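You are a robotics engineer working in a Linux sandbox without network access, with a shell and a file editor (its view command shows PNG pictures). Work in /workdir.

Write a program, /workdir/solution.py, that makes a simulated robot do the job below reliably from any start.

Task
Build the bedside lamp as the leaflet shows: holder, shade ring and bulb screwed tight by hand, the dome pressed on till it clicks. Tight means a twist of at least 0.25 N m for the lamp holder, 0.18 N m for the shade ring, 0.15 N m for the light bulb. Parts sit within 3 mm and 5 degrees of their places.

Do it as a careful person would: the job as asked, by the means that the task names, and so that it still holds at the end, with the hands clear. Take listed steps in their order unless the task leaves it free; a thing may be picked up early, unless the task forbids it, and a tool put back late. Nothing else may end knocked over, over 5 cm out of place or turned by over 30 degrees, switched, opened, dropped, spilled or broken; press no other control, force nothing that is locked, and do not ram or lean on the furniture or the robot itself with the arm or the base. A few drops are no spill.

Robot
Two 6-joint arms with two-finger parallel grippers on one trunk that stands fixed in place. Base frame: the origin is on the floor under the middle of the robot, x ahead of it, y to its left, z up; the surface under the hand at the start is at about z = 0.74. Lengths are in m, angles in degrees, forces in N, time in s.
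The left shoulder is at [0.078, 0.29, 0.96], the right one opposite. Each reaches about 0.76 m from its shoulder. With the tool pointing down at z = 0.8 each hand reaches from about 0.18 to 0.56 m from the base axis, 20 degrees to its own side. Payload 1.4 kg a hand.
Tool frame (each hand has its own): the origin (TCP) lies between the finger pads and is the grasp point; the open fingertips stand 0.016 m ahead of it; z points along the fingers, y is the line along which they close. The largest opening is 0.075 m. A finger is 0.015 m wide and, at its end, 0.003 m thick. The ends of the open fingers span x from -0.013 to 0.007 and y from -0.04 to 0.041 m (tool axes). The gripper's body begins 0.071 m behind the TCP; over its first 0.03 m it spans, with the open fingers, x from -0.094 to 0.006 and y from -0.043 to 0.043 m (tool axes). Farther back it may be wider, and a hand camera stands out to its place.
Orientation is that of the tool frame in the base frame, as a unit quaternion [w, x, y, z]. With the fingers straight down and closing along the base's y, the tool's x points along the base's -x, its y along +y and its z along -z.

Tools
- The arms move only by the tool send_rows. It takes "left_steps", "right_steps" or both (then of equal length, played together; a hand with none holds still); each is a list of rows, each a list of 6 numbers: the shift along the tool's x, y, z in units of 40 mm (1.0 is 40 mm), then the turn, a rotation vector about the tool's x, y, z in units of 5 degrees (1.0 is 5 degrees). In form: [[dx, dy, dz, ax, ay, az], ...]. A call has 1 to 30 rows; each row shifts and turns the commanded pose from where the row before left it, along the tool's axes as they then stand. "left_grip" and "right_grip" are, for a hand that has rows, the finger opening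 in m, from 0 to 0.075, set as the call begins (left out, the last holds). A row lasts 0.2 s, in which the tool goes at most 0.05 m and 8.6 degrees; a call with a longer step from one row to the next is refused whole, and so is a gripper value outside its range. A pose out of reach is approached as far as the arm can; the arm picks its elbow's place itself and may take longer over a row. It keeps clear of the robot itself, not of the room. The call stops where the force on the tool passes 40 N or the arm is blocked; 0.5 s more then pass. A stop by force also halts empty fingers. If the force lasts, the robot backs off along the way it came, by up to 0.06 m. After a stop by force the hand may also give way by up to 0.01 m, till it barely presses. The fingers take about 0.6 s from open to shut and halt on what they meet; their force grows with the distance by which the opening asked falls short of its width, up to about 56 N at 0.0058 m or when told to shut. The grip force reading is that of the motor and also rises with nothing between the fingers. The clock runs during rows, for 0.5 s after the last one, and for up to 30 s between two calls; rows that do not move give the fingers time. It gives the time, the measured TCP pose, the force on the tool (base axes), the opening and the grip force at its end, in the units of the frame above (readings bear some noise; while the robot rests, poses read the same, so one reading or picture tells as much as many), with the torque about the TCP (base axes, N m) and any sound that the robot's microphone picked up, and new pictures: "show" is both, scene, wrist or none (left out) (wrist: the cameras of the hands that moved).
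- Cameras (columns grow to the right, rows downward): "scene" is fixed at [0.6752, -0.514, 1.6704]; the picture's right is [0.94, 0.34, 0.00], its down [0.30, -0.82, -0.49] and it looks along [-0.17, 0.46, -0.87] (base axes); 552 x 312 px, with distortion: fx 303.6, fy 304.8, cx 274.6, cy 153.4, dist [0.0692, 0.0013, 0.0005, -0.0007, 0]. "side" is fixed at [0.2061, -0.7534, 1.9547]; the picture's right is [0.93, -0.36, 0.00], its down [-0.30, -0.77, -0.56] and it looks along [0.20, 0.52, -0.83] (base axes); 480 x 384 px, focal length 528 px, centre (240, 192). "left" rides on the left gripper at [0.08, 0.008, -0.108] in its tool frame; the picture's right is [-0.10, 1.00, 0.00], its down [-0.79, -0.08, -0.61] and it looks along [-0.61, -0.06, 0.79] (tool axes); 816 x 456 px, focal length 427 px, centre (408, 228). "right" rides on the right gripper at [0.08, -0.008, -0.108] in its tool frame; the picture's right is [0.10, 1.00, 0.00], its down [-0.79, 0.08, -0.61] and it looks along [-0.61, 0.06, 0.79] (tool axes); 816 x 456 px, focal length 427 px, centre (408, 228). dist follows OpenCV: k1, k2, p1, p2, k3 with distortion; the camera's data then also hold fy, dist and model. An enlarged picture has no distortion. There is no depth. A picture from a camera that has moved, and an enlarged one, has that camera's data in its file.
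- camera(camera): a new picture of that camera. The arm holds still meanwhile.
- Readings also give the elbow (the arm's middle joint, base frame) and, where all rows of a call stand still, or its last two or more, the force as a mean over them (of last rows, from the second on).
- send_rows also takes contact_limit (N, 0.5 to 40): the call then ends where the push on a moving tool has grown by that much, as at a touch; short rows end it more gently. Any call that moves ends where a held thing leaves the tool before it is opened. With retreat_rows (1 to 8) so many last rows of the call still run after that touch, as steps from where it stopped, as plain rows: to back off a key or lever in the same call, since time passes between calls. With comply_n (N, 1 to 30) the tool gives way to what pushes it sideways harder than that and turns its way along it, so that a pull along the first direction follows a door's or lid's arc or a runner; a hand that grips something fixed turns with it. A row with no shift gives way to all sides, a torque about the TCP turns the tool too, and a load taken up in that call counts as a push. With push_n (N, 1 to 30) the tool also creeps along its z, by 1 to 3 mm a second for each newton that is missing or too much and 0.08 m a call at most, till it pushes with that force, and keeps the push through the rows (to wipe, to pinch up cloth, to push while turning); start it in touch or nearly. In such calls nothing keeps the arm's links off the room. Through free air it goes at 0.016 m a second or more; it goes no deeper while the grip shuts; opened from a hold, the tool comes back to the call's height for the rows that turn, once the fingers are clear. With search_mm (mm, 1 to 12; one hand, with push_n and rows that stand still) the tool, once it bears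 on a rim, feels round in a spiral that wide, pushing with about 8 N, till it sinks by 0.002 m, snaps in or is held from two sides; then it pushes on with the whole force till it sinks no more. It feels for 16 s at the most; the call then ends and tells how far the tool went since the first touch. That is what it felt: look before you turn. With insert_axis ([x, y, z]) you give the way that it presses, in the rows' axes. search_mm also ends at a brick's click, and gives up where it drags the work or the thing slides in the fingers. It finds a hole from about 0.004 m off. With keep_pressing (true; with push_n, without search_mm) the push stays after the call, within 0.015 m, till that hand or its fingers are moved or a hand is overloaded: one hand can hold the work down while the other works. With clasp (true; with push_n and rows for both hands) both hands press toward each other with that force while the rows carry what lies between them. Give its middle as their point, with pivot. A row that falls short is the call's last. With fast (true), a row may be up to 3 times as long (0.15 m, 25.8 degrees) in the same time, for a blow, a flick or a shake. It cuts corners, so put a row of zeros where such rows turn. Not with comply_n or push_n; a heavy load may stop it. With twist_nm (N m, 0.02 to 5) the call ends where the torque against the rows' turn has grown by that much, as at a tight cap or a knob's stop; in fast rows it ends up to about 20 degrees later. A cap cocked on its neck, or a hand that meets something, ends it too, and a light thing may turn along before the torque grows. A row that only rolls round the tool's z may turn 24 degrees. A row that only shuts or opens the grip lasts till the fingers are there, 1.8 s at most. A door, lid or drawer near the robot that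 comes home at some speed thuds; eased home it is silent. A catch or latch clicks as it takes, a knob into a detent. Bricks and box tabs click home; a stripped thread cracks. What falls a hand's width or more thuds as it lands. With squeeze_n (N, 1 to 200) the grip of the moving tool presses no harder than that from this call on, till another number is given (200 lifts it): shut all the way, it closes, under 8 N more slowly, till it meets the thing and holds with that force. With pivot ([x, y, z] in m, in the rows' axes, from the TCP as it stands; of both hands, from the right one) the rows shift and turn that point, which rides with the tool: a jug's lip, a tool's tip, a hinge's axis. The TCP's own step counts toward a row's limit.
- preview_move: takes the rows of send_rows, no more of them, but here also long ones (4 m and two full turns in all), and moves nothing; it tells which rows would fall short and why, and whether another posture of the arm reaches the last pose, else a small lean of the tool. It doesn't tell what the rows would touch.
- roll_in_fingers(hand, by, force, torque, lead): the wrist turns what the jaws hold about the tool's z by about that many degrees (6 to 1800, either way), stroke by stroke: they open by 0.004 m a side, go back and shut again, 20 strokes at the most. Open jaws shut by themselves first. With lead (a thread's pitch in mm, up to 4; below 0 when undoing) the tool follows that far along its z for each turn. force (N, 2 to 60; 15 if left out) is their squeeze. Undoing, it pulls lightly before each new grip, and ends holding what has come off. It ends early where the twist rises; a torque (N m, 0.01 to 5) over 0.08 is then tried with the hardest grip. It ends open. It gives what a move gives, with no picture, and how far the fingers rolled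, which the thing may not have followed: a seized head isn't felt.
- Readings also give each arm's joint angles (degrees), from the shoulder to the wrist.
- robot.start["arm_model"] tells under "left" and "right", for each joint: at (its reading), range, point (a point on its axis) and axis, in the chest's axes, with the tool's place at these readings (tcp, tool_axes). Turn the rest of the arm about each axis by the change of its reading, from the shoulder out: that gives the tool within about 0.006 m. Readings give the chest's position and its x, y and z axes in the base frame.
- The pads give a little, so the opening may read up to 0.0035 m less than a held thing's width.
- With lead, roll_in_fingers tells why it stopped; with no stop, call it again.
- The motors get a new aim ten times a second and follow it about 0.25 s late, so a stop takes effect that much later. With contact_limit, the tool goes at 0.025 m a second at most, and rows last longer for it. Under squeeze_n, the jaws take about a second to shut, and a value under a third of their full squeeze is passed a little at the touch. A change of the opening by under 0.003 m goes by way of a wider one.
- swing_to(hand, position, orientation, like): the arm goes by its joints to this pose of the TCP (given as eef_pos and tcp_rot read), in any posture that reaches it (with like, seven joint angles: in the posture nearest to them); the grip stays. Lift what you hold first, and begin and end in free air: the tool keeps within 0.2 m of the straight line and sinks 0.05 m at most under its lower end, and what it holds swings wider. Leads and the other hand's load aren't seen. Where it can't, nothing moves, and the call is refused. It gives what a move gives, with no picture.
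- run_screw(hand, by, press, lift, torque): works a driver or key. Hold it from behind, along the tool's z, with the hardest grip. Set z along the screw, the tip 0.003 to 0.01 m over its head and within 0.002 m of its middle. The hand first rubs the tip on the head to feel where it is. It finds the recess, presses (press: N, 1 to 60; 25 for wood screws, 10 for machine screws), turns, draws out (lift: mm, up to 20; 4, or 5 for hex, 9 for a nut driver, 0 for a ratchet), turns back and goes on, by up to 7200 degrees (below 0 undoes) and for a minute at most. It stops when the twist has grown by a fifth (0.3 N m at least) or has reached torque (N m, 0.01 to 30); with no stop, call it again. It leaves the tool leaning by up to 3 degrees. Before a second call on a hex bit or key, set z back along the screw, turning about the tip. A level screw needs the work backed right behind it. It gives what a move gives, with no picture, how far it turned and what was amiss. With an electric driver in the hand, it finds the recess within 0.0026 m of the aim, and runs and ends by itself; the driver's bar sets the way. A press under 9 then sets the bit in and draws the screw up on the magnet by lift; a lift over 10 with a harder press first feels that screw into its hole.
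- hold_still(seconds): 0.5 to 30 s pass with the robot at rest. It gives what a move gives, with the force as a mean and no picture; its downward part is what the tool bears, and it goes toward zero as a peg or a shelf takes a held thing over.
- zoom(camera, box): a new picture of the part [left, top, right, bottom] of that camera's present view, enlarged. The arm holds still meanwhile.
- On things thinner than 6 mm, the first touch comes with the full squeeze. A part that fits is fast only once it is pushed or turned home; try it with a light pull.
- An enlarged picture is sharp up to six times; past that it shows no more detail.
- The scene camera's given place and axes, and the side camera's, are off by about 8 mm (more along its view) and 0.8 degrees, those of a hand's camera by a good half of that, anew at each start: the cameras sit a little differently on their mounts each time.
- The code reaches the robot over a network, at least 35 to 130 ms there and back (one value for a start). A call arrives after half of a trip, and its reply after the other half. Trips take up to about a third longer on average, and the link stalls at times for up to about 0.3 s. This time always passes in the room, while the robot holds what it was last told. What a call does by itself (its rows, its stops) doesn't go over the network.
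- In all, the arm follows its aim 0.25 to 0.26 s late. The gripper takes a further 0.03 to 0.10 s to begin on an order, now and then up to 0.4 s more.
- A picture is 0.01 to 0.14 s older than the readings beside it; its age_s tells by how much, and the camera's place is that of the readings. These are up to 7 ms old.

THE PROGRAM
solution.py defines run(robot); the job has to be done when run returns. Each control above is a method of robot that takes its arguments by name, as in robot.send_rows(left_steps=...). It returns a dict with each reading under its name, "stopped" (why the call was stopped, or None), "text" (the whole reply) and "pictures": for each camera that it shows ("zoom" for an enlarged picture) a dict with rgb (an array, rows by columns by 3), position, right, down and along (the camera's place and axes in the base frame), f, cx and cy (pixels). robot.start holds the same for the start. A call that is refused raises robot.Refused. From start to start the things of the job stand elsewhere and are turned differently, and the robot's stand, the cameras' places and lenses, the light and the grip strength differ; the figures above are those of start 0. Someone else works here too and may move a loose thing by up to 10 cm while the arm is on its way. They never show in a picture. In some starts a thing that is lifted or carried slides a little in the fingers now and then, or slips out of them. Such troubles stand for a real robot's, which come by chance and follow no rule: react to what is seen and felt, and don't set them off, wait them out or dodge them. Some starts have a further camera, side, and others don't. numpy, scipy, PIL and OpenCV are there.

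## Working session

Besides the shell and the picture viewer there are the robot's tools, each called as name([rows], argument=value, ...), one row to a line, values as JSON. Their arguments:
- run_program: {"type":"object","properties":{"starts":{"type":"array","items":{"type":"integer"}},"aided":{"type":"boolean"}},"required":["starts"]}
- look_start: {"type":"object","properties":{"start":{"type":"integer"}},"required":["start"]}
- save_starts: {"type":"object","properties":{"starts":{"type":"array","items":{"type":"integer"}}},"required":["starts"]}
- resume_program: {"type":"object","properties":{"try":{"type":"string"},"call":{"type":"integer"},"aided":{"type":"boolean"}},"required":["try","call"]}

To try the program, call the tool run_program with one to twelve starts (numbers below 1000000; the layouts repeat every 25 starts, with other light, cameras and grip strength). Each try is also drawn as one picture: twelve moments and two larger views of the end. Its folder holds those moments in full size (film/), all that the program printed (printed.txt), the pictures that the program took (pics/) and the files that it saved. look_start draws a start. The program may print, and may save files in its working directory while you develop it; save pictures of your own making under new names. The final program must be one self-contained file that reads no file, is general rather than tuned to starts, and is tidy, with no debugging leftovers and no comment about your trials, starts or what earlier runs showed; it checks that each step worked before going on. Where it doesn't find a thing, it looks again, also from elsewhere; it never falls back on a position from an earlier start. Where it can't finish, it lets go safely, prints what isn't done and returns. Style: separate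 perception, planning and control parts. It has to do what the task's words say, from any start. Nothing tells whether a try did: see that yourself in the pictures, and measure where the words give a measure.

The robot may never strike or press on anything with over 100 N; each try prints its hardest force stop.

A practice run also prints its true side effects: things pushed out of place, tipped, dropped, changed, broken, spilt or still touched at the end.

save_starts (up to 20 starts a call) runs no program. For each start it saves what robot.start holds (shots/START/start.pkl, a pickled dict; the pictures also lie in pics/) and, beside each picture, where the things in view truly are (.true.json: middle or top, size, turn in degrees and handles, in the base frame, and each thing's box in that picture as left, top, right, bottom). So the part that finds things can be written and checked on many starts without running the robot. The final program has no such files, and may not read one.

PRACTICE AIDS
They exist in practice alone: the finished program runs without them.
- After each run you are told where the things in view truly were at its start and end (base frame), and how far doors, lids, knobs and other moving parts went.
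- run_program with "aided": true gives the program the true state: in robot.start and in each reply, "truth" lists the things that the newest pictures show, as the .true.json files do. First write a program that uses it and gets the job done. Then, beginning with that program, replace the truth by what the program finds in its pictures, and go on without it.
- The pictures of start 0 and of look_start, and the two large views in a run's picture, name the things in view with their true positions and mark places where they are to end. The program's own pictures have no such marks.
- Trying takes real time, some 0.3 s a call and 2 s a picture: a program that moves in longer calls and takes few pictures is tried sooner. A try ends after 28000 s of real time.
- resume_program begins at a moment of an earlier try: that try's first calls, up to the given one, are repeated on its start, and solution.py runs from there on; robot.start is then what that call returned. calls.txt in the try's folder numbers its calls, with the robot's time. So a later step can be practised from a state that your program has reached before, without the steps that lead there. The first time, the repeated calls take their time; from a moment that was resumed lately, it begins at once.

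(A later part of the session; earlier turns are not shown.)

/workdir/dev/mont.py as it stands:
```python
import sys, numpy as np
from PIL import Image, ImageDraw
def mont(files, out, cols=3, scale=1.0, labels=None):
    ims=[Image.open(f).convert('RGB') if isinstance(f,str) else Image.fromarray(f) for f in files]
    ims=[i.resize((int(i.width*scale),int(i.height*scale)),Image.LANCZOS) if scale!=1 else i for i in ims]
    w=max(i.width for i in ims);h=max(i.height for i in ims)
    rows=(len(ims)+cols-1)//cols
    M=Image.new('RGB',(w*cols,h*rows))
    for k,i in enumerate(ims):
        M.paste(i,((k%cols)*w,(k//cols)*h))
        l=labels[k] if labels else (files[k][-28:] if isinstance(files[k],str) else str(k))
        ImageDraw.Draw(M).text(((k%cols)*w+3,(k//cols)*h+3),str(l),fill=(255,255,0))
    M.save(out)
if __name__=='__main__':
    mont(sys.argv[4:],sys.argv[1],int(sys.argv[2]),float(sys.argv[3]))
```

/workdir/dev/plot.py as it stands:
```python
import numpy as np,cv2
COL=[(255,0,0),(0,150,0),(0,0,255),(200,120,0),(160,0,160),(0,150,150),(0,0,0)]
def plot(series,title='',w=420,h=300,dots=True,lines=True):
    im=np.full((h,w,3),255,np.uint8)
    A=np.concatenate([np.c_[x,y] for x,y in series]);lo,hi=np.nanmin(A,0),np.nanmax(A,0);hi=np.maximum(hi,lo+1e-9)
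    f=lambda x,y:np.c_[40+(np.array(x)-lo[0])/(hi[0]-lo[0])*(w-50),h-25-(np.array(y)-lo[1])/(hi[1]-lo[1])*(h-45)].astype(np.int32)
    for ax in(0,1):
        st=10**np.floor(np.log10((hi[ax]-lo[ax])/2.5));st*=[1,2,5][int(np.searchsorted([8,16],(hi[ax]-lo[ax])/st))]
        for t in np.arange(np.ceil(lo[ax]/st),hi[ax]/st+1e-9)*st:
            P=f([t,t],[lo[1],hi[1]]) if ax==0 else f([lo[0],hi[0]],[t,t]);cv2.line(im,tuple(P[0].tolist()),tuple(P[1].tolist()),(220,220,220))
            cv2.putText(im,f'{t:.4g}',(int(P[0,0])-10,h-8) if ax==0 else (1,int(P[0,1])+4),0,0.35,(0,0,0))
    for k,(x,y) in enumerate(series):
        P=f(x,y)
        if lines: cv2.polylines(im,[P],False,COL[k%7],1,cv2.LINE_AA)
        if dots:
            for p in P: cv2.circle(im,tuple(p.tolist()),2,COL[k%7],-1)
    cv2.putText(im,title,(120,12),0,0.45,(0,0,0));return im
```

```bash
cd /workdir; sed -n 1,330p src/e_job.py
```

```text
# ======================================================================================
# The job
# ======================================================================================

class Step:
    """One step of the leaflet. Heights are those of the part's underside, in millimetres above the table.

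    The part is led in, at its own height tip, over a mouth of the lamp, and is caught once it has sunk by lead_in;
    watch is the elevation from which the other camera sees that. It comes to lie at rest and has to end at seat.
    A part that is screwed has a thread's lead per turn, and the twist (N m) from which on it is tight.
    """

    def __init__(self, number, name, mouth, rest, seat=None, pitches=(30, 40, 20, 46, 10, 0, 52, 58), tip=0, lead_in=3, watch=12, squeeze=20, lead=0, twist=0):
        self.number, self.name, self.pitches, self.watch, self.squeeze, self.twist = number, name, pitches, watch * DEG, squeeze, twist
        self.mouth, self.rest, self.seat, self.tip, self.lead_in, self.lead = np.array([mouth, rest, seat or rest, tip, lead_in, lead]) * MM


STEPS = [Step(1, "cover", 142, 2, pitches=(44, 50, 36, 28, 20), tip=14.5, watch=8, squeeze=35),
         Step(2, "collar", 142, 36),
         Step(3, "sleeve", 142, 47),
         Step(4, "bead", 142, 87),
         Step(5, "collar", 142, 111),
         Step(6, "spacer", 142, 122),
         Step(7, "holder", 142, 138, 132, lead_in=2.5, lead=1.5, twist=0.25),
         Step(8, "shade", 175.6, 147.5, pitches=(20, 35, 5, 50), watch=10, squeeze=45),
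         Step(9, "ring", 175.6, 158, 149, lead_in=1.5, watch=24, lead=2, twist=0.18),
         Step(10, "bulb", 175.6, 160, 150, lead_in=6, watch=24, lead=3.6, twist=0.15),
         Step(11, "dome", 186.3, 185, 181.3, pitches=(40, 30, 50, 20, 60), lead_in=1, watch=8, squeeze=45)]
SEATED = 2.5 * MM
RUNNING_TWIST = 0.08


class Job:
    def __init__(self, robot):
        self.robot = robot
        self.hands = [Hand(robot, Rig(robot.start, side)) for side in SIDES]
        self.calibration = Calibration([hand.rig for hand in self.hands])
        self.loose, self.lamp, self.wall = [], [], np.zeros((0, 3))

    # ---- Knowing where things are ----

    @property
    def bases(self):
        return np.array([hand.rig.base for hand in self.hands])

    @property
    def carrier(self):
        return next((hand for hand in self.hands if hand.held is not None), None)

    def partner(self, hand):
        return self.hands[hand is self.hands[0]]

    def things(self, *but):
        return [thing for thing in self.loose + self.lamp if thing not in but]

    def missing(self):
        """The names of the things whose places are not known."""
        names = ["foot", "stand"] + [step.name for step in STEPS]
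        for thing in self.things() + [hand.held for hand in self.hands if hand.held is not None]:
            names.remove(thing.name)
        return names

    def look(self, hand, target=None):
        view, partner = hand.look(target), self.partner(hand)
        view.blinds += [partner.body, Limb(partner.rig.frames(partner.joints))] if target is None else [partner.body]
        return view

    def scene_view(self, choice=0):
        """An enlarged picture from the scene camera, with the arms out of its way."""
        whole = self.robot.start["pictures"]["scene"]
        for hand in self.hands:
            self.goto(hand, out_of_sight(hand.rig, whole["position"])[choice])
        size = np.array(whole["rgb"].shape[1::-1])
        boxes = [np.concatenate([corner * size, (corner + 0.385) * size]) for corner in grid([0, 0.3075, 0.615], [0, 0.3075, 0.615], [0])[:, :2]]
        view = View(mosaic([self.robot.zoom(camera="scene", box=box.astype(int).tolist())["pictures"]["zoom"] for box in boxes]))
        view.blinds = [Limb(hand.rig.frames(hand.joints)) for hand in self.hands]
        return view

    def hand_views(self, hand):
        """Pictures of the table from a hand camera, taken from several sides."""
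        views = []
        for joints in survey_postures(hand.rig, np.mean([thing.position for thing in self.things()], 0) * [1, 1, 0] + UP * TABLE):
            if self.space(hand).clearance(joints, OPEN)[0] > 0.025:
                self.goto(hand, joints, grip=OPEN, rest=4)
                views.append(self.look(hand))
        self.park(hand)
        return views

    def survey(self):
        """Finds the things, and learns the errors of the arms and their cameras from them."""
        for choice in (0, 2, 4):
            scene = self.scene_view(choice)
            self.loose += find([Finder(scene, self.bases)], [[on_table(name)] for name in self.missing()], self.loose)
            log('scene', [t.name for t in self.loose], 'missing', self.missing()); snap(scene, self.loose, 'scene')  #dev
            if len(self.loose) >= 9:
                break
        if len(self.loose) < 4:
            raise Trouble("the parts are not to be seen")
        all_views = []
        for hand in self.hands:
            views = self.hand_views(hand)
            found = find_fingers(hand.rig, views)
            for number, view in enumerate(views):
                view.refresh()
                if number < 2:
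                    align_view(view, self.loose)
                self.learn(view, 3 * MM)
            log(hand.side, len(views), 'fingers', round(found, 2), hand.rig.errors[:6] / DEG, hand.rig.errors[18:21] * 1000, hand.rig.errors[21:24] / DEG, len(self.calibration.sightings[hand.side]))  #dev
            all_views += views
        self.take_stock(all_views, scene)

    def learn(self, view, spread=1.5 * MM):
        """Improves the calibration with the loose things that a view shows."""
        for thing in self.loose:
            fit = Fit(view, [thing], spread, self.things(thing))
            if fit.count > 25 and fit.support > 0.55:
                self.calibration.add(thing, fit)
        self.calibration.solve(4)
        view.refresh()

    def take_stock(self, views, scene):
        """Forgets the loose things that the views do not bear out, and looks for all that are missing."""
        for view in views:
            view.refresh()
        finders = [Finder(view, self.bases) for view in views]
        log('credit', [(t.name, round(credit(finders, t, self.things(t)) or 0, 2)) for t in self.loose])  #dev
        self.loose = [thing for thing in self.loose if (credit(finders, thing, self.things(thing)) or 0) > 0.55]
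        if self.missing() and self.things():
            align_view(scene, self.things())
            finders.append(Finder(scene, self.bases))
            self.loose += find(finders, [[on_table(name)] for name in self.missing()], self.things())
            self.loose += find(finders, [lying_poses(name) for name in self.missing() if name in LYING], self.things())
        for thing in list(self.loose):
            if thing.name == "bulb" and any(other.name == "stand" and length(other.position - thing.position) < 0.015 for other in self.loose):
                thing.position[2] = TABLE + 5 * MM
            if thing.name == "foot":
                self.loose.remove(thing)
                self.lamp = [thing.moved(thing.position)]
        if self.things():
            self.wall = outskirts(self.things(), self.bases)
        log('STOCK missing', self.missing(), stock_errors(self)); [snap(v, self.things(), 'stock') for v in views]  #dev

    def look_round(self, step):
        """Finds out anew where the lamp stands, whether the step's part is on it, and where the other things are."""
        views = [view for hand in self.hands if hand.held is None for view in self.hand_views(hand)]
        scene, was_on = self.scene_view(), len(self.lamp) > step.number
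        heights = []
        if self.lamp:
            finders, base = [Finder(view, self.bases) for view in views], self.lamp[:2][-1]
            if (credit(finders, base, self.things(base)) or 0) < 0.55:
                for found in find(finders, [[base.shifted(-base.position * [1, 1, 0])]], []):
                    self.shift_lamp(found.position - base.position)
            for view in views:
                self.place_lamp(view)
            self.lamp = self.lamp[:step.number]
            if not self.carrier and step.name in self.missing():
                heights = [height for height in (self.height_in(view, step) for view in views) if height is not None]
        if len(heights) > 1 and was_on:
            self.lamp.append(self.on_lamp(step.name, np.median(heights)))
        self.take_stock(views, scene)
        if heights and step.name in self.missing() and len(self.lamp) == step.number:
            self.lamp.append(self.on_lamp(step.name, np.median(heights)))

    def shift_lamp(self, shift):
        self.lamp = [thing.shifted(shift * [1, 1, 0]) for thing in self.lamp]

    def place_lamp(self, view):
        """Takes the lamp's place from a view, if that shows it well."""
        fit = Fit(view, self.lamp, [4 * MM, 4 * MM, 0.7 * MM], self.loose)
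        log('  lamp', (fit.thing.position - self.lamp[0].position) * 1000, round(fit.support, 2), fit.count)  #dev
        if fit.support > 0.55 and fit.count > 60:
            self.shift_lamp(fit.thing.position - self.lamp[0].position)

    def height_in(self, view, step):
        """The height at which a view shows the step's part on the lamp, or None."""
        lamp = Fit(view, self.lamp[:step.number], [2 * MM, 2 * MM, 1 * MM], self.loose + [self.on_lamp(step.name, step.seat)])
        best = None
        for height in np.arange(step.seat, step.mouth + 1 * MM, 0.016) if lamp.support > 0.45 else ():
            fit = Fit(view, [Thing(step.name, lamp.thing.at(height))], [0.7 * MM, 0.7 * MM, 4 * MM], self.loose + lamp.things)
            if fit.count > 30 and fit.support > (best.support + 0.05 if best else 0.55):
                best = fit
        log('  height', step.name, best and ((best.thing.position - lamp.thing.at(step.seat)) * 1000, round(best.support, 2), best.count), round(lamp.support, 2), lamp.count); snap(view, lamp.things + ([best.thing] if best else []), step.name + '_seat')  #dev
        return best and best.thing.position[2] - lamp.thing.position[2]

    def refit(self, view, thing, guess, spread):
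        """Finds a known thing near a guess. The foot is fitted together with what it carries."""
        group = self.lamp if thing is self.lamp[0] else [thing]
        riders = [rider.shifted(guess.position - thing.position) for rider in group[1:]]
        fit = Fit(view, [guess] + riders, spread, self.things(*group), 1e-5 if guess.axis[2] > 0.9 else 3 * DEG)
        log('  refit', thing.name, (fit.thing.position - guess.position) * 1000, round(fit.support, 2), fit.count); snap(view, fit.things, thing.name + '_near')  #dev
        if fit.support < 0.45:
            raise Trouble("the %s is not where it was" % thing.name)
        return fit.thing

    def check_grip(self, hand, view, pivot=None):
        """Finds how the held part lies in the fingers."""
        if not hand.grips:
            raise Trouble("the %s is not in the fingers" % hand.held.name)
        fit = fit_in_hand(view, hand.load, self.lamp, pivot)
        log('  inhand', (fit.thing.within(*hand.pose).middle - hand.held.middle) * 1000, np.cross(hand.held.axis, fit.thing.within(*hand.pose).axis) / DEG, 'sup', round(fit.support, 2), fit.count, 'gap', hand.opening * 1000)  #dev
        if fit.support < 0.4:
            snap(view, [fit.thing], hand.held.name + '_held')  #dev
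            raise Trouble("the %s is not seen in the fingers" % hand.held.name)
        hand.held = fit.thing.within(*hand.pose)
        return fit

    # ---- Getting about ----

    def space(self, hand, *but):
        """A hand's room as things are."""
        partner = self.partner(hand)
        return Space(hand.rig, self.things(*but), self.wall, partner.rig.frames(partner.joints))

    def working_space(self, hand, *but):
        """A hand's room while the other is parked. The lamp counts only with its wide parts if it is among those left out."""
        left_out = [thing.cloud for thing in self.lamp if thing in but and thing.name == "shade"]
        rims = [cloud[length((cloud - self.lamp[0].position)[:, :2]) > 0.056] for cloud in left_out]
        return Space(hand.rig, self.things(*but), np.vstack([self.wall] + rims), self.partner(hand).rig.frames(PARKED))

    def park(self, hand):
        if np.abs(hand.joints - PARKED).max() > 5 * DEG:
            self.goto(hand, PARKED, alone=True)

    def goto(self, hand, joints, alone=False, **options):
        """Travels on a free way; the other arm is parked first if that makes room."""
        partner, opening = self.partner(hand), max(hand.opening, options.get("grip", 0))
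        arms_only = Space(hand.rig, [], self.wall[:0], partner.rig.frames(partner.joints))
        if not alone and partner.held is None and arms_only.clearance(np.linspace(hand.joints, joints, 8), OPEN, table=False).min() < 0.03:
            self.park(partner)
        for _ in range(3):
            if hand.travel(self.space(hand).route(hand.joints, joints, opening, hand.held), **options):
                raise Trouble("the %s arm was stopped on its way" % hand.side)
            if hand.held is not None or not hand.recount():
                return
            log('RECOUNT', hand.side, (hand.joints - joints) / DEG)  #dev

    # ---- Picking up and letting go ----

    def plan_pick(self, things, step):
        """The hand, thing, grasp and spin that suit both the picking and the work at the lamp."""
        stops, best = self.stops(step), None
        things = things + [thing.moved(thing.at(thing.shape.height), -thing.axis) for thing in things if thing.name in REVERSIBLE and thing.axis[2] < 0.9]
        for hand in self.hands:
            there = self.working_space(hand, *self.lamp)
            for grasp in grasps_for(step.name, step.pitches):
                later = there.choose(grasp, stops)
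                merit = later and later[0] + (0.3 * min(len(there.sweep(grasp, stops)), 20) if step.twist else 0)
                for thing in things if later else ():
                    known = min(self.loose, key=lambda other: length(other.middle - thing.middle))
                    now = self.working_space(hand, known).choose(grasp, [thing, thing.shifted(UP * 0.04)])
                    if now and (best is None or now[0] + merit > best[0]):
                        best = now[0] + merit, hand, known, thing, grasp, now[1]
        if best is None:
            raise Trouble("no hand can take the %s" % step.name)
        return best[1:]

    def reach_for(self, hand, thing, guess, grasp, spin):
        """Brings the open fingers round a thing. Gives the thing as this hand sees it."""
        position, rotation = grasp.poses(guess, spin)
        self.goto(hand, hand.rig.solve(position + retreat(rotation) * 0.05, rotation)[0], grip=grasp.opening, rest=3)
        log('REACH', thing.name, hand.side, 'cost', grasp.cost, 'q', hand.joints / DEG, 't', hand.reply['clock'])  #dev
        view, before = self.look(hand), thing.position.copy()
        self.learn(view)
        guess = self.refit(view, thing, guess.shifted(thing.position - before), [4 * MM, 4 * MM, 2 * MM])
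        position, rotation = grasp.poses(guess, spin)
        hand.slide(position + retreat(rotation) * 10 * MM + UP * 2 * MM, rotation, rest=3)
        return self.close_in(hand, thing, guess, grasp, spin)

    def close_in(self, hand, thing, guess, grasp, spin):
        """Looks at a thing from just off the grasp, and moves into the grasp."""
        seen = self.refit(self.look(hand), thing, guess, 2 * MM)
        position, rotation = grasp.poses(seen, spin)
        if length(position - hand.pose[0]) > 4 * MM:
            hand.slide(position + UP * MM, rotation, pace=3 * MM)
        hand.settle(position, rotation, across=1.2 * MM, upright=1 * MM, turned=1.5 * DEG, tries=6)
        log('  at', (hand.pose[0] - position) * 1000, short(hand))  #dev
        return seen

    def take(self, hand, thing, grasp, squeeze):
        """Shuts the fingers on a thing that they stand round."""
        hand.grip(0, squeeze)
        hand.grip(0, squeeze, rows=2)
        hand.held, hand.grasp = thing.within(*hand.pose), grasp
        hand.held.position[1] = grasp.held(thing).position[1]
        if not hand.grips:
            raise Trouble("the fingers missed the %s" % thing.name)

    def pick(self, step):
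        things = [thing for thing in self.loose if thing.name == step.name]
        if not things:
            raise Trouble("the %s is not to be found" % step.name)
        hand, thing, guess, grasp, spin = self.plan_pick(things, step)
        seen = self.reach_for(hand, thing, guess, grasp, spin)
        self.loose.remove(thing)
        self.take(hand, seen, grasp, step.squeeze)
        position, rotation = hand.pose
        for _ in range(2):
            hand.slide(position + UP * 0.035, rotation, rest=3)
            if hand.pose[0][2] > position[2] + 0.03:
                break
        log('  up', (hand.pose[0] - position) * 1000, 'strain', hand.sag / DEG, short(hand))  #dev
        self.check_grip(hand, self.look(hand))
        return hand

    def release(self, hand):
        hand.relax()
        hand.grip(hand.grasp.opening)
        hand.held = None

    def let_go(self, hand):
        self.release(hand)
        hand.back_off()

    def put_down(self, hand):
        """Stands the held part on a free spot of the table."""
        grasp, model = Grasp.of(hand.held, hand.grasp.width), on_table(hand.held.name)
        places = grid(np.arange(0.3, 0.6, 0.03), np.arange(-0.45, 0.46, 0.03), [0.0])
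        places = places[gaps_at(places, model.shape.radius, self.things()) > 0.03]
        for place in sorted(places, key=lambda place: abs(length((place - hand.rig.base)[:2]) - 0.45))[:30]:
            choice = self.working_space(hand).choose(grasp, [model.shifted(place + UP * 0.04), model.shifted(place)])
            if choice:
                self.goto(hand, choice[2][0], rest=3)
                for height in (8 * MM, 0):
                    hand.slide(*self.upright_pose(hand, model.position + place + UP * height, 0), pace=4 * MM)
                self.let_go(hand)
                self.loose.append(model.shifted(place))
                return
        raise Trouble("there is no room to put the %s down" % model.name)
```

```bash
cd /workdir; sed -n 331,640p src/e_job.py; cat dev/harness.py dev/exp.py dev/load.py
```

```text
    # ---- Sliding the foot to where both arms reach it ----

    def bring_near(self):
        turned = [thing.position for thing in self.loose if thing.name in ("holder", "ring", "bulb", "dome")]
        reaches = np.full(2, 0.53)
        reaches[[length((self.bases - position)[:, :2]).argmin() for position in turned]] = 0.47
        for _ in range(5):
            way = dragging_way(self.lamp[0], self.loose, self.bases, reaches)
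            plan = self.plan_drag(way)
            if plan is None:
                return
            self.drag(*plan)

    def plan_drag(self, way):
        """The hand, grasp and spin that serve for the longest first stretch of a way, and that stretch."""
        while len(way) > 2:
            stops, best = [self.lamp[0].moved(place) for place in np.vstack([way[:-1:3], way[-1]])], None
            for hand in self.hands:
                space = self.working_space(hand, *self.lamp)
                for grasp in grasps_for("foot", (35, 45, 25, 53, 60)):
                    choice = space.choose(grasp, stops)
                    if choice and (best is None or choice[0] > best[0]):
                        best = choice[0], hand, grasp, choice[1], way
            if best:
                return best[1:]
            way = way[:int(0.7 * len(way))]
        return None

    def drag(self, hand, grasp, spin, way):
        log('DRAG', hand.side, way[0] * 1000, way[-1] * 1000, len(way))  #dev
        self.park(self.partner(hand))
        self.take(hand, self.reach_for(hand, self.lamp[0], self.lamp[0], grasp, spin), grasp, 20)
        (position, rotation), start = hand.pose, hand.load.at(0.06)
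        for place in np.vstack([way[1:], way[-1]]):
            stopped = hand.slide(position + (place - start) * [1, 1, 0], rotation, pace=5 * MM, rest=1)
            self.shift_lamp(hand.load.at(0.06) - self.lamp[0].position)
            log('  dragged', (self.lamp[0].position - place) * 1000, (hand.pose[0] - position)[2] * 1000, hand.load.axis[:2] / DEG, hand.sag / DEG, short(hand), TT(self, 'foot'))  #dev
            if stopped or not hand.grips:
                raise Trouble("the foot did not follow the hand")
        self.let_go(hand)
        self.place_lamp(self.look(hand))
        log('  foot', self.lamp[0].position * 1000, TT(self, 'foot'))  #dev

    # ---- Putting a part on the lamp ----

    def on_lamp(self, name, height):
        return Thing(name, self.lamp[0].at(height))

    def stops(self, step):
        """The part above the lamp, at its mouth, and as far down as it is carried."""
        top, entry = max(thing.at(thing.shape.height)[2] for thing in self.lamp[:step.number]) - TABLE, step.mouth - step.tip
        return [self.on_lamp(step.name, height) for height in (top + 0.015, entry, max(step.rest, entry - 0.08))]

    def upright_pose(self, hand, point, height):
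        """The tool's pose that stands the held part upright, with its own height at a point."""
        rotation = turn_onto(hand.load.axis, UP) @ hand.pose[1]
        return point - rotation @ hand.held.at(height), rotation

    def measure(self, hand, step, mouth, watcher):
        """Lets one hand's camera tell where the lamp's mouth is from the held part."""
        if watcher is hand:
            view = self.look(hand)
            part = self.check_grip(hand, view, step.tip)
        else:
            view = self.look(watcher, (mouth.point - UP * 0.06 + hand.load.middle) / 2)
            part = Fit(view, [hand.load], 2.5 * MM, self.things(), 1 * DEG, step.tip)
        tip = hand.load.at(step.tip)
        shift = part.point + mouth.point - tip - self.lamp[0].at(step.mouth)
        spread = np.sqrt(np.diag(mouth.covariance)) + 0.7 * MM
        lamp = Fit(view, [thing.moved(thing.position + shift) for thing in self.lamp], spread, self.loose + [part.thing], 0.6 * DEG, step.mouth)
        if min(part.support, lamp.support) > 0.45 and lamp.count > 20:
            mouth.sight(tip, part, lamp)
        log('    view', 'own' if watcher is hand else 'obs', (part.point - lamp.point) * 1000, 'sup', round(part.support, 2), part.count, round(lamp.support, 2), lamp.count, 'tilt', part.thing.axis[:2] / DEG, '=>', (tip - mouth.point) * 1000, '+-', np.sqrt(np.diag(mouth.covariance)) * 1000, 'true', true_offset(self, step))  #dev
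        snap(view, [part.thing] + lamp.things, step.name + ('_own' if watcher is hand else '_obs'))  #dev

    def watch(self, watcher, point, elevation, doubt):
        """Moves a hand's camera to where it sees a point from low down. Tells whether there is such a place."""
        post = self.space(watcher).lookout(point, elevation, doubt, self.loose, watcher.joints)
        if post is not None:
            self.goto(watcher, post, alone=True, grip=OPEN, rest=3)
        return post is not None

    def gauge(self, hand, step, mouth):
        """Measures with both cameras, moving the watching one if need be, until the mouth's place is sure."""
        watcher = self.partner(hand)
        self.measure(hand, step, mouth, hand)
        for attempt in range(4):
            eye = watcher.rig.camera(watcher.posture)[0]
            if attempt or length(np.cross(unit(mouth.point - eye), watcher.pose[1][:, 2])) > 0.5 or length(mouth.point - eye) > 0.48:
                if not self.watch(watcher, mouth.point, step.watch, mouth.doubt):
                    log('NO POST')  #dev
                    break
            self.measure(hand, step, mouth, watcher)
            if length(mouth.doubt) < 0.45 * MM:
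                return
        if length(mouth.doubt) > 1.5 * MM:
            raise Trouble("the lamp is not seen under the %s" % step.name)

    def lead_in(self, hand, step):
        """Carries the held part over the lamp and lets it into its mouth.

        Gives the mouth's place as this arm has it and, for a screwed part, the spins of a first stroke.
        """
        grasp, stops, space = Grasp.of(hand.held, hand.grasp.width), self.stops(step), self.working_space(hand, *self.lamp)
        spins = space.sweep(grasp, stops) if step.twist else SPINS
        choice = space.choose(grasp, stops, spins[:2] if step.twist else spins)
        if choice is None:
            raise Trouble("the %s cannot be brought to the lamp" % step.name)
        self.goto(hand, choice[2][0], rest=3)
        log('MATE', step.name, choice[2][1] / DEG)  #dev
        mouth = Estimate(self.lamp[0].at(step.mouth), 3 * MM)
        self.gauge(hand, step, mouth)
        for attempt in range(4):
            for _ in range(6):
                offset, line = hand.load.at(step.tip) - mouth.point, hand.fall / hand.fall[2]
                if length(offset - line * offset[2]) < 1.1 * MM and 0.5 * MM < offset[2] < 9 * MM and hand.load.axis[2] > np.cos(2.2 * DEG):
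                    break
                before = hand.pose[0]
                position, rotation = self.upright_pose(hand, mouth.point + line * np.clip(offset[2], 4 * MM, 6 * MM), step.tip)
                if length(position - before) > 6 * MM:
                    hand.slide(position, rotation)
                miss = hand.settle(position, rotation, hand.held.at(step.tip), across=0.8 * MM, upright=2.5 * MM, turned=1.5 * DEG, along=line, tries=6)
                log('  settled', miss, short(hand))  #dev
                mouth.blur(0.15 * MM + 0.02 * length(hand.pose[0] - before))
                self.gauge(hand, step, mouth)
            hand.sink(offset[2] + step.lead_in + 2 * MM)
            log('  sunk', (hand.load.at(step.tip) - mouth.point) * 1000, short(hand))  #dev
            mouth.blur(0.25 * MM)
            self.gauge(hand, step, mouth)
            if mouth.point[2] - hand.load.at(step.tip)[2] > step.lead_in - 0.5 * MM:
                return mouth.point, spins
            hand.sink(-12 * MM)
            mouth.blur(1.5 * MM)
            self.gauge(hand, step, mouth)
        raise Trouble("the %s did not go on" % step.name)

    def lower(self, hand, step, axis):
        """Lets the held part down along the lamp's axis to where it rests, or as far as the stem leaves the hand room."""
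        lowest = max(step.rest + (-1 if step.twist else 1) * MM, step.mouth - deepest(hand.held, 5 * MM))
        goal = axis + UP * (lowest - step.mouth)
        for point in np.linspace(hand.load.position, goal, int(length(goal - hand.load.position) / 0.04) + 2)[1:]:
            if hand.slide(*self.upright_pose(hand, point * UP + goal * [1, 1, 0], 0), pace=4 * MM):
                raise Trouble("the %s sticks" % step.name)
            log('  down', (hand.load.position - point) * 1000, short(hand), TT(self, step.name))  #dev
        log('  drop', (lowest - step.rest) * 1000)  #dev

    def regrasp(self, step):
        """Takes hold of the part on the lamp. Gives the hand and, for a screwed part, the spins that it can go through."""
        part, best = self.lamp[-1], None
        stops = [part, self.on_lamp(step.name, max(step.seat, step.mouth - 0.08))]
        for hand in self.hands:
            space = self.working_space(hand, *self.lamp)
            for grasp in grasps_for(step.name, step.pitches):
                spins = space.sweep(grasp, stops) if step.twist else SPINS
                choice = space.choose(grasp, stops, spins[:2] if step.twist else spins)
                if choice and len(spins) > 6 and (best is None or choice[0] + 0.3 * len(spins) > best[0]):
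                    best = choice[0] + 0.3 * len(spins), hand, grasp, choice[1], spins
        if best is None:
            raise Trouble("no hand can take hold of the %s on the lamp" % step.name)
        _, hand, grasp, spin, spins = best
        self.park(self.partner(hand))
        self.lamp[-1] = self.reach_for(hand, part, part, grasp, spin)
        self.take(hand, self.lamp[-1], grasp, step.squeeze)
        return hand, spins

    def stroke(self, hand, step, spins, goal, push=0.0):
        """Turns the held part clockwise through the spins, or till the twist has passed a goal twice running.

        Gives the spin reached and the twist that lasted.
        """
        grasp, twists = Grasp.of(hand.held, hand.grasp.width), [0.0, 0.0]
        spin = spins[0] + wrap(bearing(np.cross(hand.pose[1][:, 1], UP)) - spins[0])
        while spin > spins[-1] + DEG and min(twists[-2:]) < goal:
            angle = min(spin - spins[-1], np.clip((goal - twists[-1]) * 50, 3, 8) * DEG if push or twists[-1] > 0.6 * goal else 16 * DEG)
            hand.wind(grasp, self.lamp[-1].shifted(-UP * 1.5 * MM), spin, spin - angle, step.lead, push)
            self.lamp[-1] = self.lamp[-1].shifted(-UP * step.lead * angle / (2 * np.pi))
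            spin -= angle
            twists.append(hand.torque[2] - RUNNING_TWIST)
            if push or twists[-1] > 0.06: log('    tw %.0f %.2f' % (spin / DEG, twists[-1]), (hand.load.position - self.lamp[-1].position) * 1000, hand.sag / DEG, short(hand), TT(self, 'foot', step.name)); kd(hand)  #dev
        log('  stroke %.0f z %.1f' % ((spins[0] - spin) / DEG, (self.lamp[-1].position[2] - TABLE) * 1000), *['%.0f' % (t * 100) for t in twists[2:]], (hand.load.position - self.lamp[-1].position) * 1000, 't', hand.reply['clock'], TT(self, step.name))  #dev
        return spin, max(np.minimum(twists[1:], twists[:-1]))

    def screw(self, step, seated):
        """Screws the part on the lamp down, stroke by stroke, and pulls it tight with a fresh grip, pressing the foot on the table."""
        hand, spins = self.regrasp(step)
        grasp, turned = hand.grasp, 0.0
        while turned < 2 * np.pi * ((step.rest - step.seat) / step.lead + 3):
            goal = step.twist + TIGHT_MARGIN if seated else 0.1
            spin, twist = self.stroke(hand, step, spins[:12] if seated else spins, goal, 8.0 if seated else 0.0)
            if twist > step.twist + (0.05 if seated else TIGHT_MARGIN):
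                return hand
            turned += 2 * np.pi if seated and twist > 0.1 else spins[0] - spin
            if twist > 0.1 and not seated:
                spins = spins[max(len(spins) // 2 - 5, 0):]
            seated = twist > 0.1
            self.release(hand)
            hand.wind(grasp, self.lamp[-1], spin, spins[0], rest=3)
            self.lamp[-1] = self.close_in(hand, self.lamp[-1], self.lamp[-1], grasp, spins[0])
            self.take(hand, self.lamp[-1], grasp, step.squeeze)
        raise Trouble("the %s does not come tight" % step.name)

    def press(self, hand, step):
        """Presses the held part straight down, harder and harder, till it clicks."""
        hand.clicked = False
        for _ in range(9):
            if hand.bear_down(4) or hand.clicked:
                break
            log('  press', hand.load.position * 1000, hand.load.axis[:2] / DEG, hand.sag / DEG, short(hand), TT(self, 'foot', 'shade', step.name)); kd(hand)  #dev
        log('  pressed', hand.clicked, hand.load.position * 1000, short(hand), TT(self, 'foot', 'shade', step.name))  #dev

    def check_seat(self, hand, step):
        """Looks whether the part sits at its place; if the first look leaves a doubt, the other hand looks from low down."""
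        self.lamp[-1] = self.on_lamp(step.name, step.seat)
        view, watcher = self.look(hand), self.partner(hand)
        self.place_lamp(view)
        height = self.height_in(view, step)
        if height is None or abs(height - step.seat) > 0.7 * SEATED:
            if self.watch(watcher, self.lamp[-1].middle, step.watch, np.ones(3)):
                height = self.height_in(self.look(watcher, self.lamp[-1].middle), step) or height
        log('SEAT', step.name, height and (height - step.seat) * 1000, 't', hand.reply['clock'], TT(self, 'foot', step.name))  #dev
        if height is None or abs(height - step.seat) > SEATED:
            raise Trouble("the %s is not seen at its place" % step.name)

    # ---- The steps ----

    def perform(self, step):
        if not self.lamp:
            raise Trouble("the foot is not to be found")
        if len(self.lamp) == step.number:
            if step.number <= 3 and not self.carrier:
                self.bring_near()
            hand = self.carrier or self.pick(step)
            axis, spins = self.lead_in(hand, step)
            self.lamp.append(Thing(step.name, axis + UP * (step.rest - step.mouth)))
        elif step.twist:
            hand = None
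        elif step.rest == step.seat and abs(self.lamp[-1].position[2] - TABLE - step.seat) < SEATED:
            self.lamp[-1] = self.on_lamp(step.name, step.seat)
            return
        else:
            hand = self.regrasp(step)[0]
            axis = self.lamp[-1].position * [1, 1, 0] + UP * (TABLE + step.mouth)
        if hand:
            self.lower(hand, step, axis)
        if step.twist:
            seated = False
            if hand:
                self.park(self.partner(hand))
                seated = self.stroke(hand, step, spins, 0.1)[1] > 0.1
                self.let_go(hand)
            hand = self.screw(step, seated)
        elif step.rest > step.seat:
            self.press(hand, step)
        self.let_go(hand)
        self.check_seat(hand, step)

    def free_hands(self, step, keep):
        """Gets the hands clear of everything. A part that is not yet on the lamp is kept in hand, or else put down."""
        for hand in self.hands:
            hand.grip(0 if hand.held is not None else hand.opening, step.squeeze)
            if hand.grips and hand.held.name != "foot" and len(self.lamp) == step.number:
                hand.slide(hand.pose[0] + UP * 0.025)
            else:
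                if hand.held is not None:
                    self.release(hand)
                if self.space(hand).clearance(hand.joints, hand.opening)[0] < 0.02:
                    hand.back_off()
        for hand in sorted(self.hands, key=lambda hand: hand.held is not None):
            if hand.held is not None and not keep:
                self.put_down(hand)
            self.park(hand)

    def build(self):
        """Goes through the steps. Gives those that are not done."""
        for step in STEPS:
            for attempt in range(5):
                try:
                    if not self.things():
                        self.survey()
                    elif attempt:
                        self.free_hands(step, keep=attempt % 2)
                        self.look_round(step)
                    self.perform(step)
                    break
                except (Trouble, self.robot.Refused) as trouble:
                    print("Step %d (%s): %s." % (step.number, step.name, trouble))
                    on_trouble(self, step, trouble)  #dev
            else:
                return STEPS[step.number - 1:]
        return []


TIGHT_MARGIN = 0.1


def run(robot):
    job = Job(robot)
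    undone = job.build()
    try:
        job.free_hands((undone or STEPS[-1:])[0], keep=False)
    except (Trouble, robot.Refused) as trouble:
        print("The hands are not clear: %s." % trouble)
    print("Not done: " + ", ".join(step.name for step in undone) + "." if undone else "The lamp is built.")
# dev only
import pickle, time, sys
sys.path.insert(0,'/workdir/dev')
np.set_printoptions(linewidth=200,suppress=True,precision=1)
NAMES={'lamp foot':'foot','foot cover':'cover','brass collar':'collar','wooden sleeve':'sleeve','green bead':'bead','dark spacer':'spacer','lamp holder':'holder','lamp shade':'shade','shade ring':'ring','light bulb':'bulb','opal dome':'dome','bulb stand':'stand'}
def true_things(truth):
    return [Thing(NAMES[t['name']],t['centre'][:2]+[t['foot_top_z'][0]]) for t in truth if t['name'] in NAMES]
def show(view,things,name=None,gamma=0.6,others=()):
    im=(255*(view.rgb/255)**gamma).astype(np.uint8)
    for t in things:
        P,N=view.outline(t,[o for o in list(things)+list(others) if o is not t],spacing=4)
        for u in view.project(P).round().astype(int): im[u[1],u[0]]=(255,0,0)
    if name: cv2.imwrite(name,im[...,::-1])
    return im
def short(h):
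    r=h.reply;side=h.side
    return f"t {r['clock']} F {r[side+'_wrist_force']} M {r[side+'_wrist_torque']} gap {r[side+'_finger_gap']} "+(str(r['stopped'])[:80] if r['stopped'] else '')+' | '.join(l for l in r['text'].split('\n') if not l.startswith(('left_','right_','chest','clock','left joints','right joints','truth','stopped')))[:200]
T0=time.time()
import os
LOGF=open('log.txt','w') if '/runs/' in os.getcwd() else sys.stdout
def log(*a): print(*[round(x,2) if isinstance(x,float) else x for x in a],flush=True,file=LOGF)
SN=[0]
def snap(view,things,tag):
    SN[0]+=1;cv2.imwrite(f'v{SN[0]:03d}_{tag}.jpg',show(view,things)[...,::-1],[cv2.IMWRITE_JPEG_QUALITY,92])
    if KEEP:
        import copy;v=copy.copy(view);v.image=None;dump((v,things),f'v{SN[0]:03d}_{tag}.pkl')
KEEP=True
def true_offset(job,step):
    T=true_things(job.robot.last.get('truth',[]));F=[t for t in T if t.name=='foot'] or [t for t in true_things(job.robot.known.values()) if t.name=='foot']
    A=[t for t in T if t.name==step.name]
    if not F or not A: return None
    m=F[0].at(step.mouth);return min((a.at(step.tip)-m for a in A),key=length)*1000
def tru(r,*names):
    return '; '.join(f"{NAMES.get(t['name'])} {np.array(t['centre'][:2]+[t['foot_top_z'][0]])*1000} tilt {t['tilt']} yaw {t['yaw']}" for t in r.get('truth',[]) if NAMES.get(t['name']) in names)
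class Counting:
    def __init__(s,robot,n=0): s.r=robot;s.n=n;s.start=robot.start;s.Refused=robot.Refused;s.last=robot.start;s.known={t['name']:t for t in robot.start.get('truth',[])};s.spent={}
    def __getattr__(s,k):
        f=getattr(s.r,k)
        def g(*a,**kw):
            s.n+=1;t=time.time();r=f(*a,**kw);s.spent[k]=s.spent.get(k,0)+np.array([1,time.time()-t])
            odd=' | '.join(l for l in r['text'].split('\n') if l and not l.startswith(('left_','right_','chest','clock','left joints','right joints','truth','picture','left camera','right camera')))
            if odd and k=='send_rows': log('  TEXT',r['clock'],odd[:500])
            if r.get('truth'): s.last=r;s.known.update({t['name']:t for t in r['truth']})
            return r
        return g
def dump(obj,name):
    import types
    m=sys.modules.setdefault(Thing.__module__,types.ModuleType('m'));m.__dict__.update({k:v for k,v in globals().items() if isinstance(v,type)})
    class P(pickle.Pickler):
        def persistent_id(s,o): return 'robot' if isinstance(o,Counting) else ('S'+[k for k in SHAPES if SHAPES[k] is o][0]) if isinstance(o,Shape) and o in SHAPES.values() else None
    P(open(name,'wb')).dump(obj)
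def undump(name,robot):
    class U(pickle.Unpickler):
        def persistent_load(s,p): return robot if p=='robot' else SHAPES[p[1:]]
        def find_class(s,m,n): return globals()[n] if n in globals() and not m.startswith(('numpy','scipy')) else super().find_class(m,n)
    return U(open(name,'rb')).load()
def T(job,*names):
    job.robot.camera(camera='scene');return tru(job.robot.last,*names)
def first_look_dev(job):
    tiles=[job.robot.zoom(camera='scene',box=[x,y,x+212,y+120])['pictures']['zoom'] for y in (0,96,192) for x in (0,170,340)]
    pickle.dump((tiles,job.robot.start.get('truth')),open('tiles.pkl','wb'))
    return true_things(job.robot.start['truth'])
KD=[]
def kd(hand):
    KD.append(np.concatenate([hand.joints,hand.aim,hand.force,hand.torque,[hand.side=='left']]));np.save('kd.npy',KD)
VERBOSE=False
def TT(job,*names):
    return T(job,*names) if job.robot.start.get('truth') else ''
def stock_errors(job):
    Ts=true_things(job.robot.known.values()) if 0 else true_things(job.robot.start.get('truth') or [])
    if not Ts: return ' '.join('%s%s'%(t.name,t.position*1000) for t in job.things())
    return ' '.join('%s%s'%(t.name,min((t.position-u.position for u in Ts if u.name==t.name),key=length,default=t.position)*1000) for t in job.things())
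NT=[0]
def on_trouble(job,step,trouble):
    import traceback
    NT[0]+=1;log('TROUBLE',step.name,trouble,'t',job.hands[0].reply['clock'],job.hands[1].reply['clock'],[f.name+':'+str(f.lineno) for f in traceback.extract_tb(trouble.__traceback__)]);dump(job,f'job{NT[0]}.pkl')
    if NT[0]>=MAXT: raise SystemExit('too many troubles')
MAXT=7
real_run=run
def run(robot):
    robot=Counting(robot)
    try: real_run(robot)
    except SystemExit as e: print(e)
    finally: log('real',time.time()-T0,'cpu',time.process_time(),robot.spent)
import glob
for f in sorted(glob.glob('/workdir/src/*.py'))+['/workdir/dev/harness.py']: exec(compile(open(f).read(),f,'exec'))
from mont import mont
from plot import plot
from truth import truth
```

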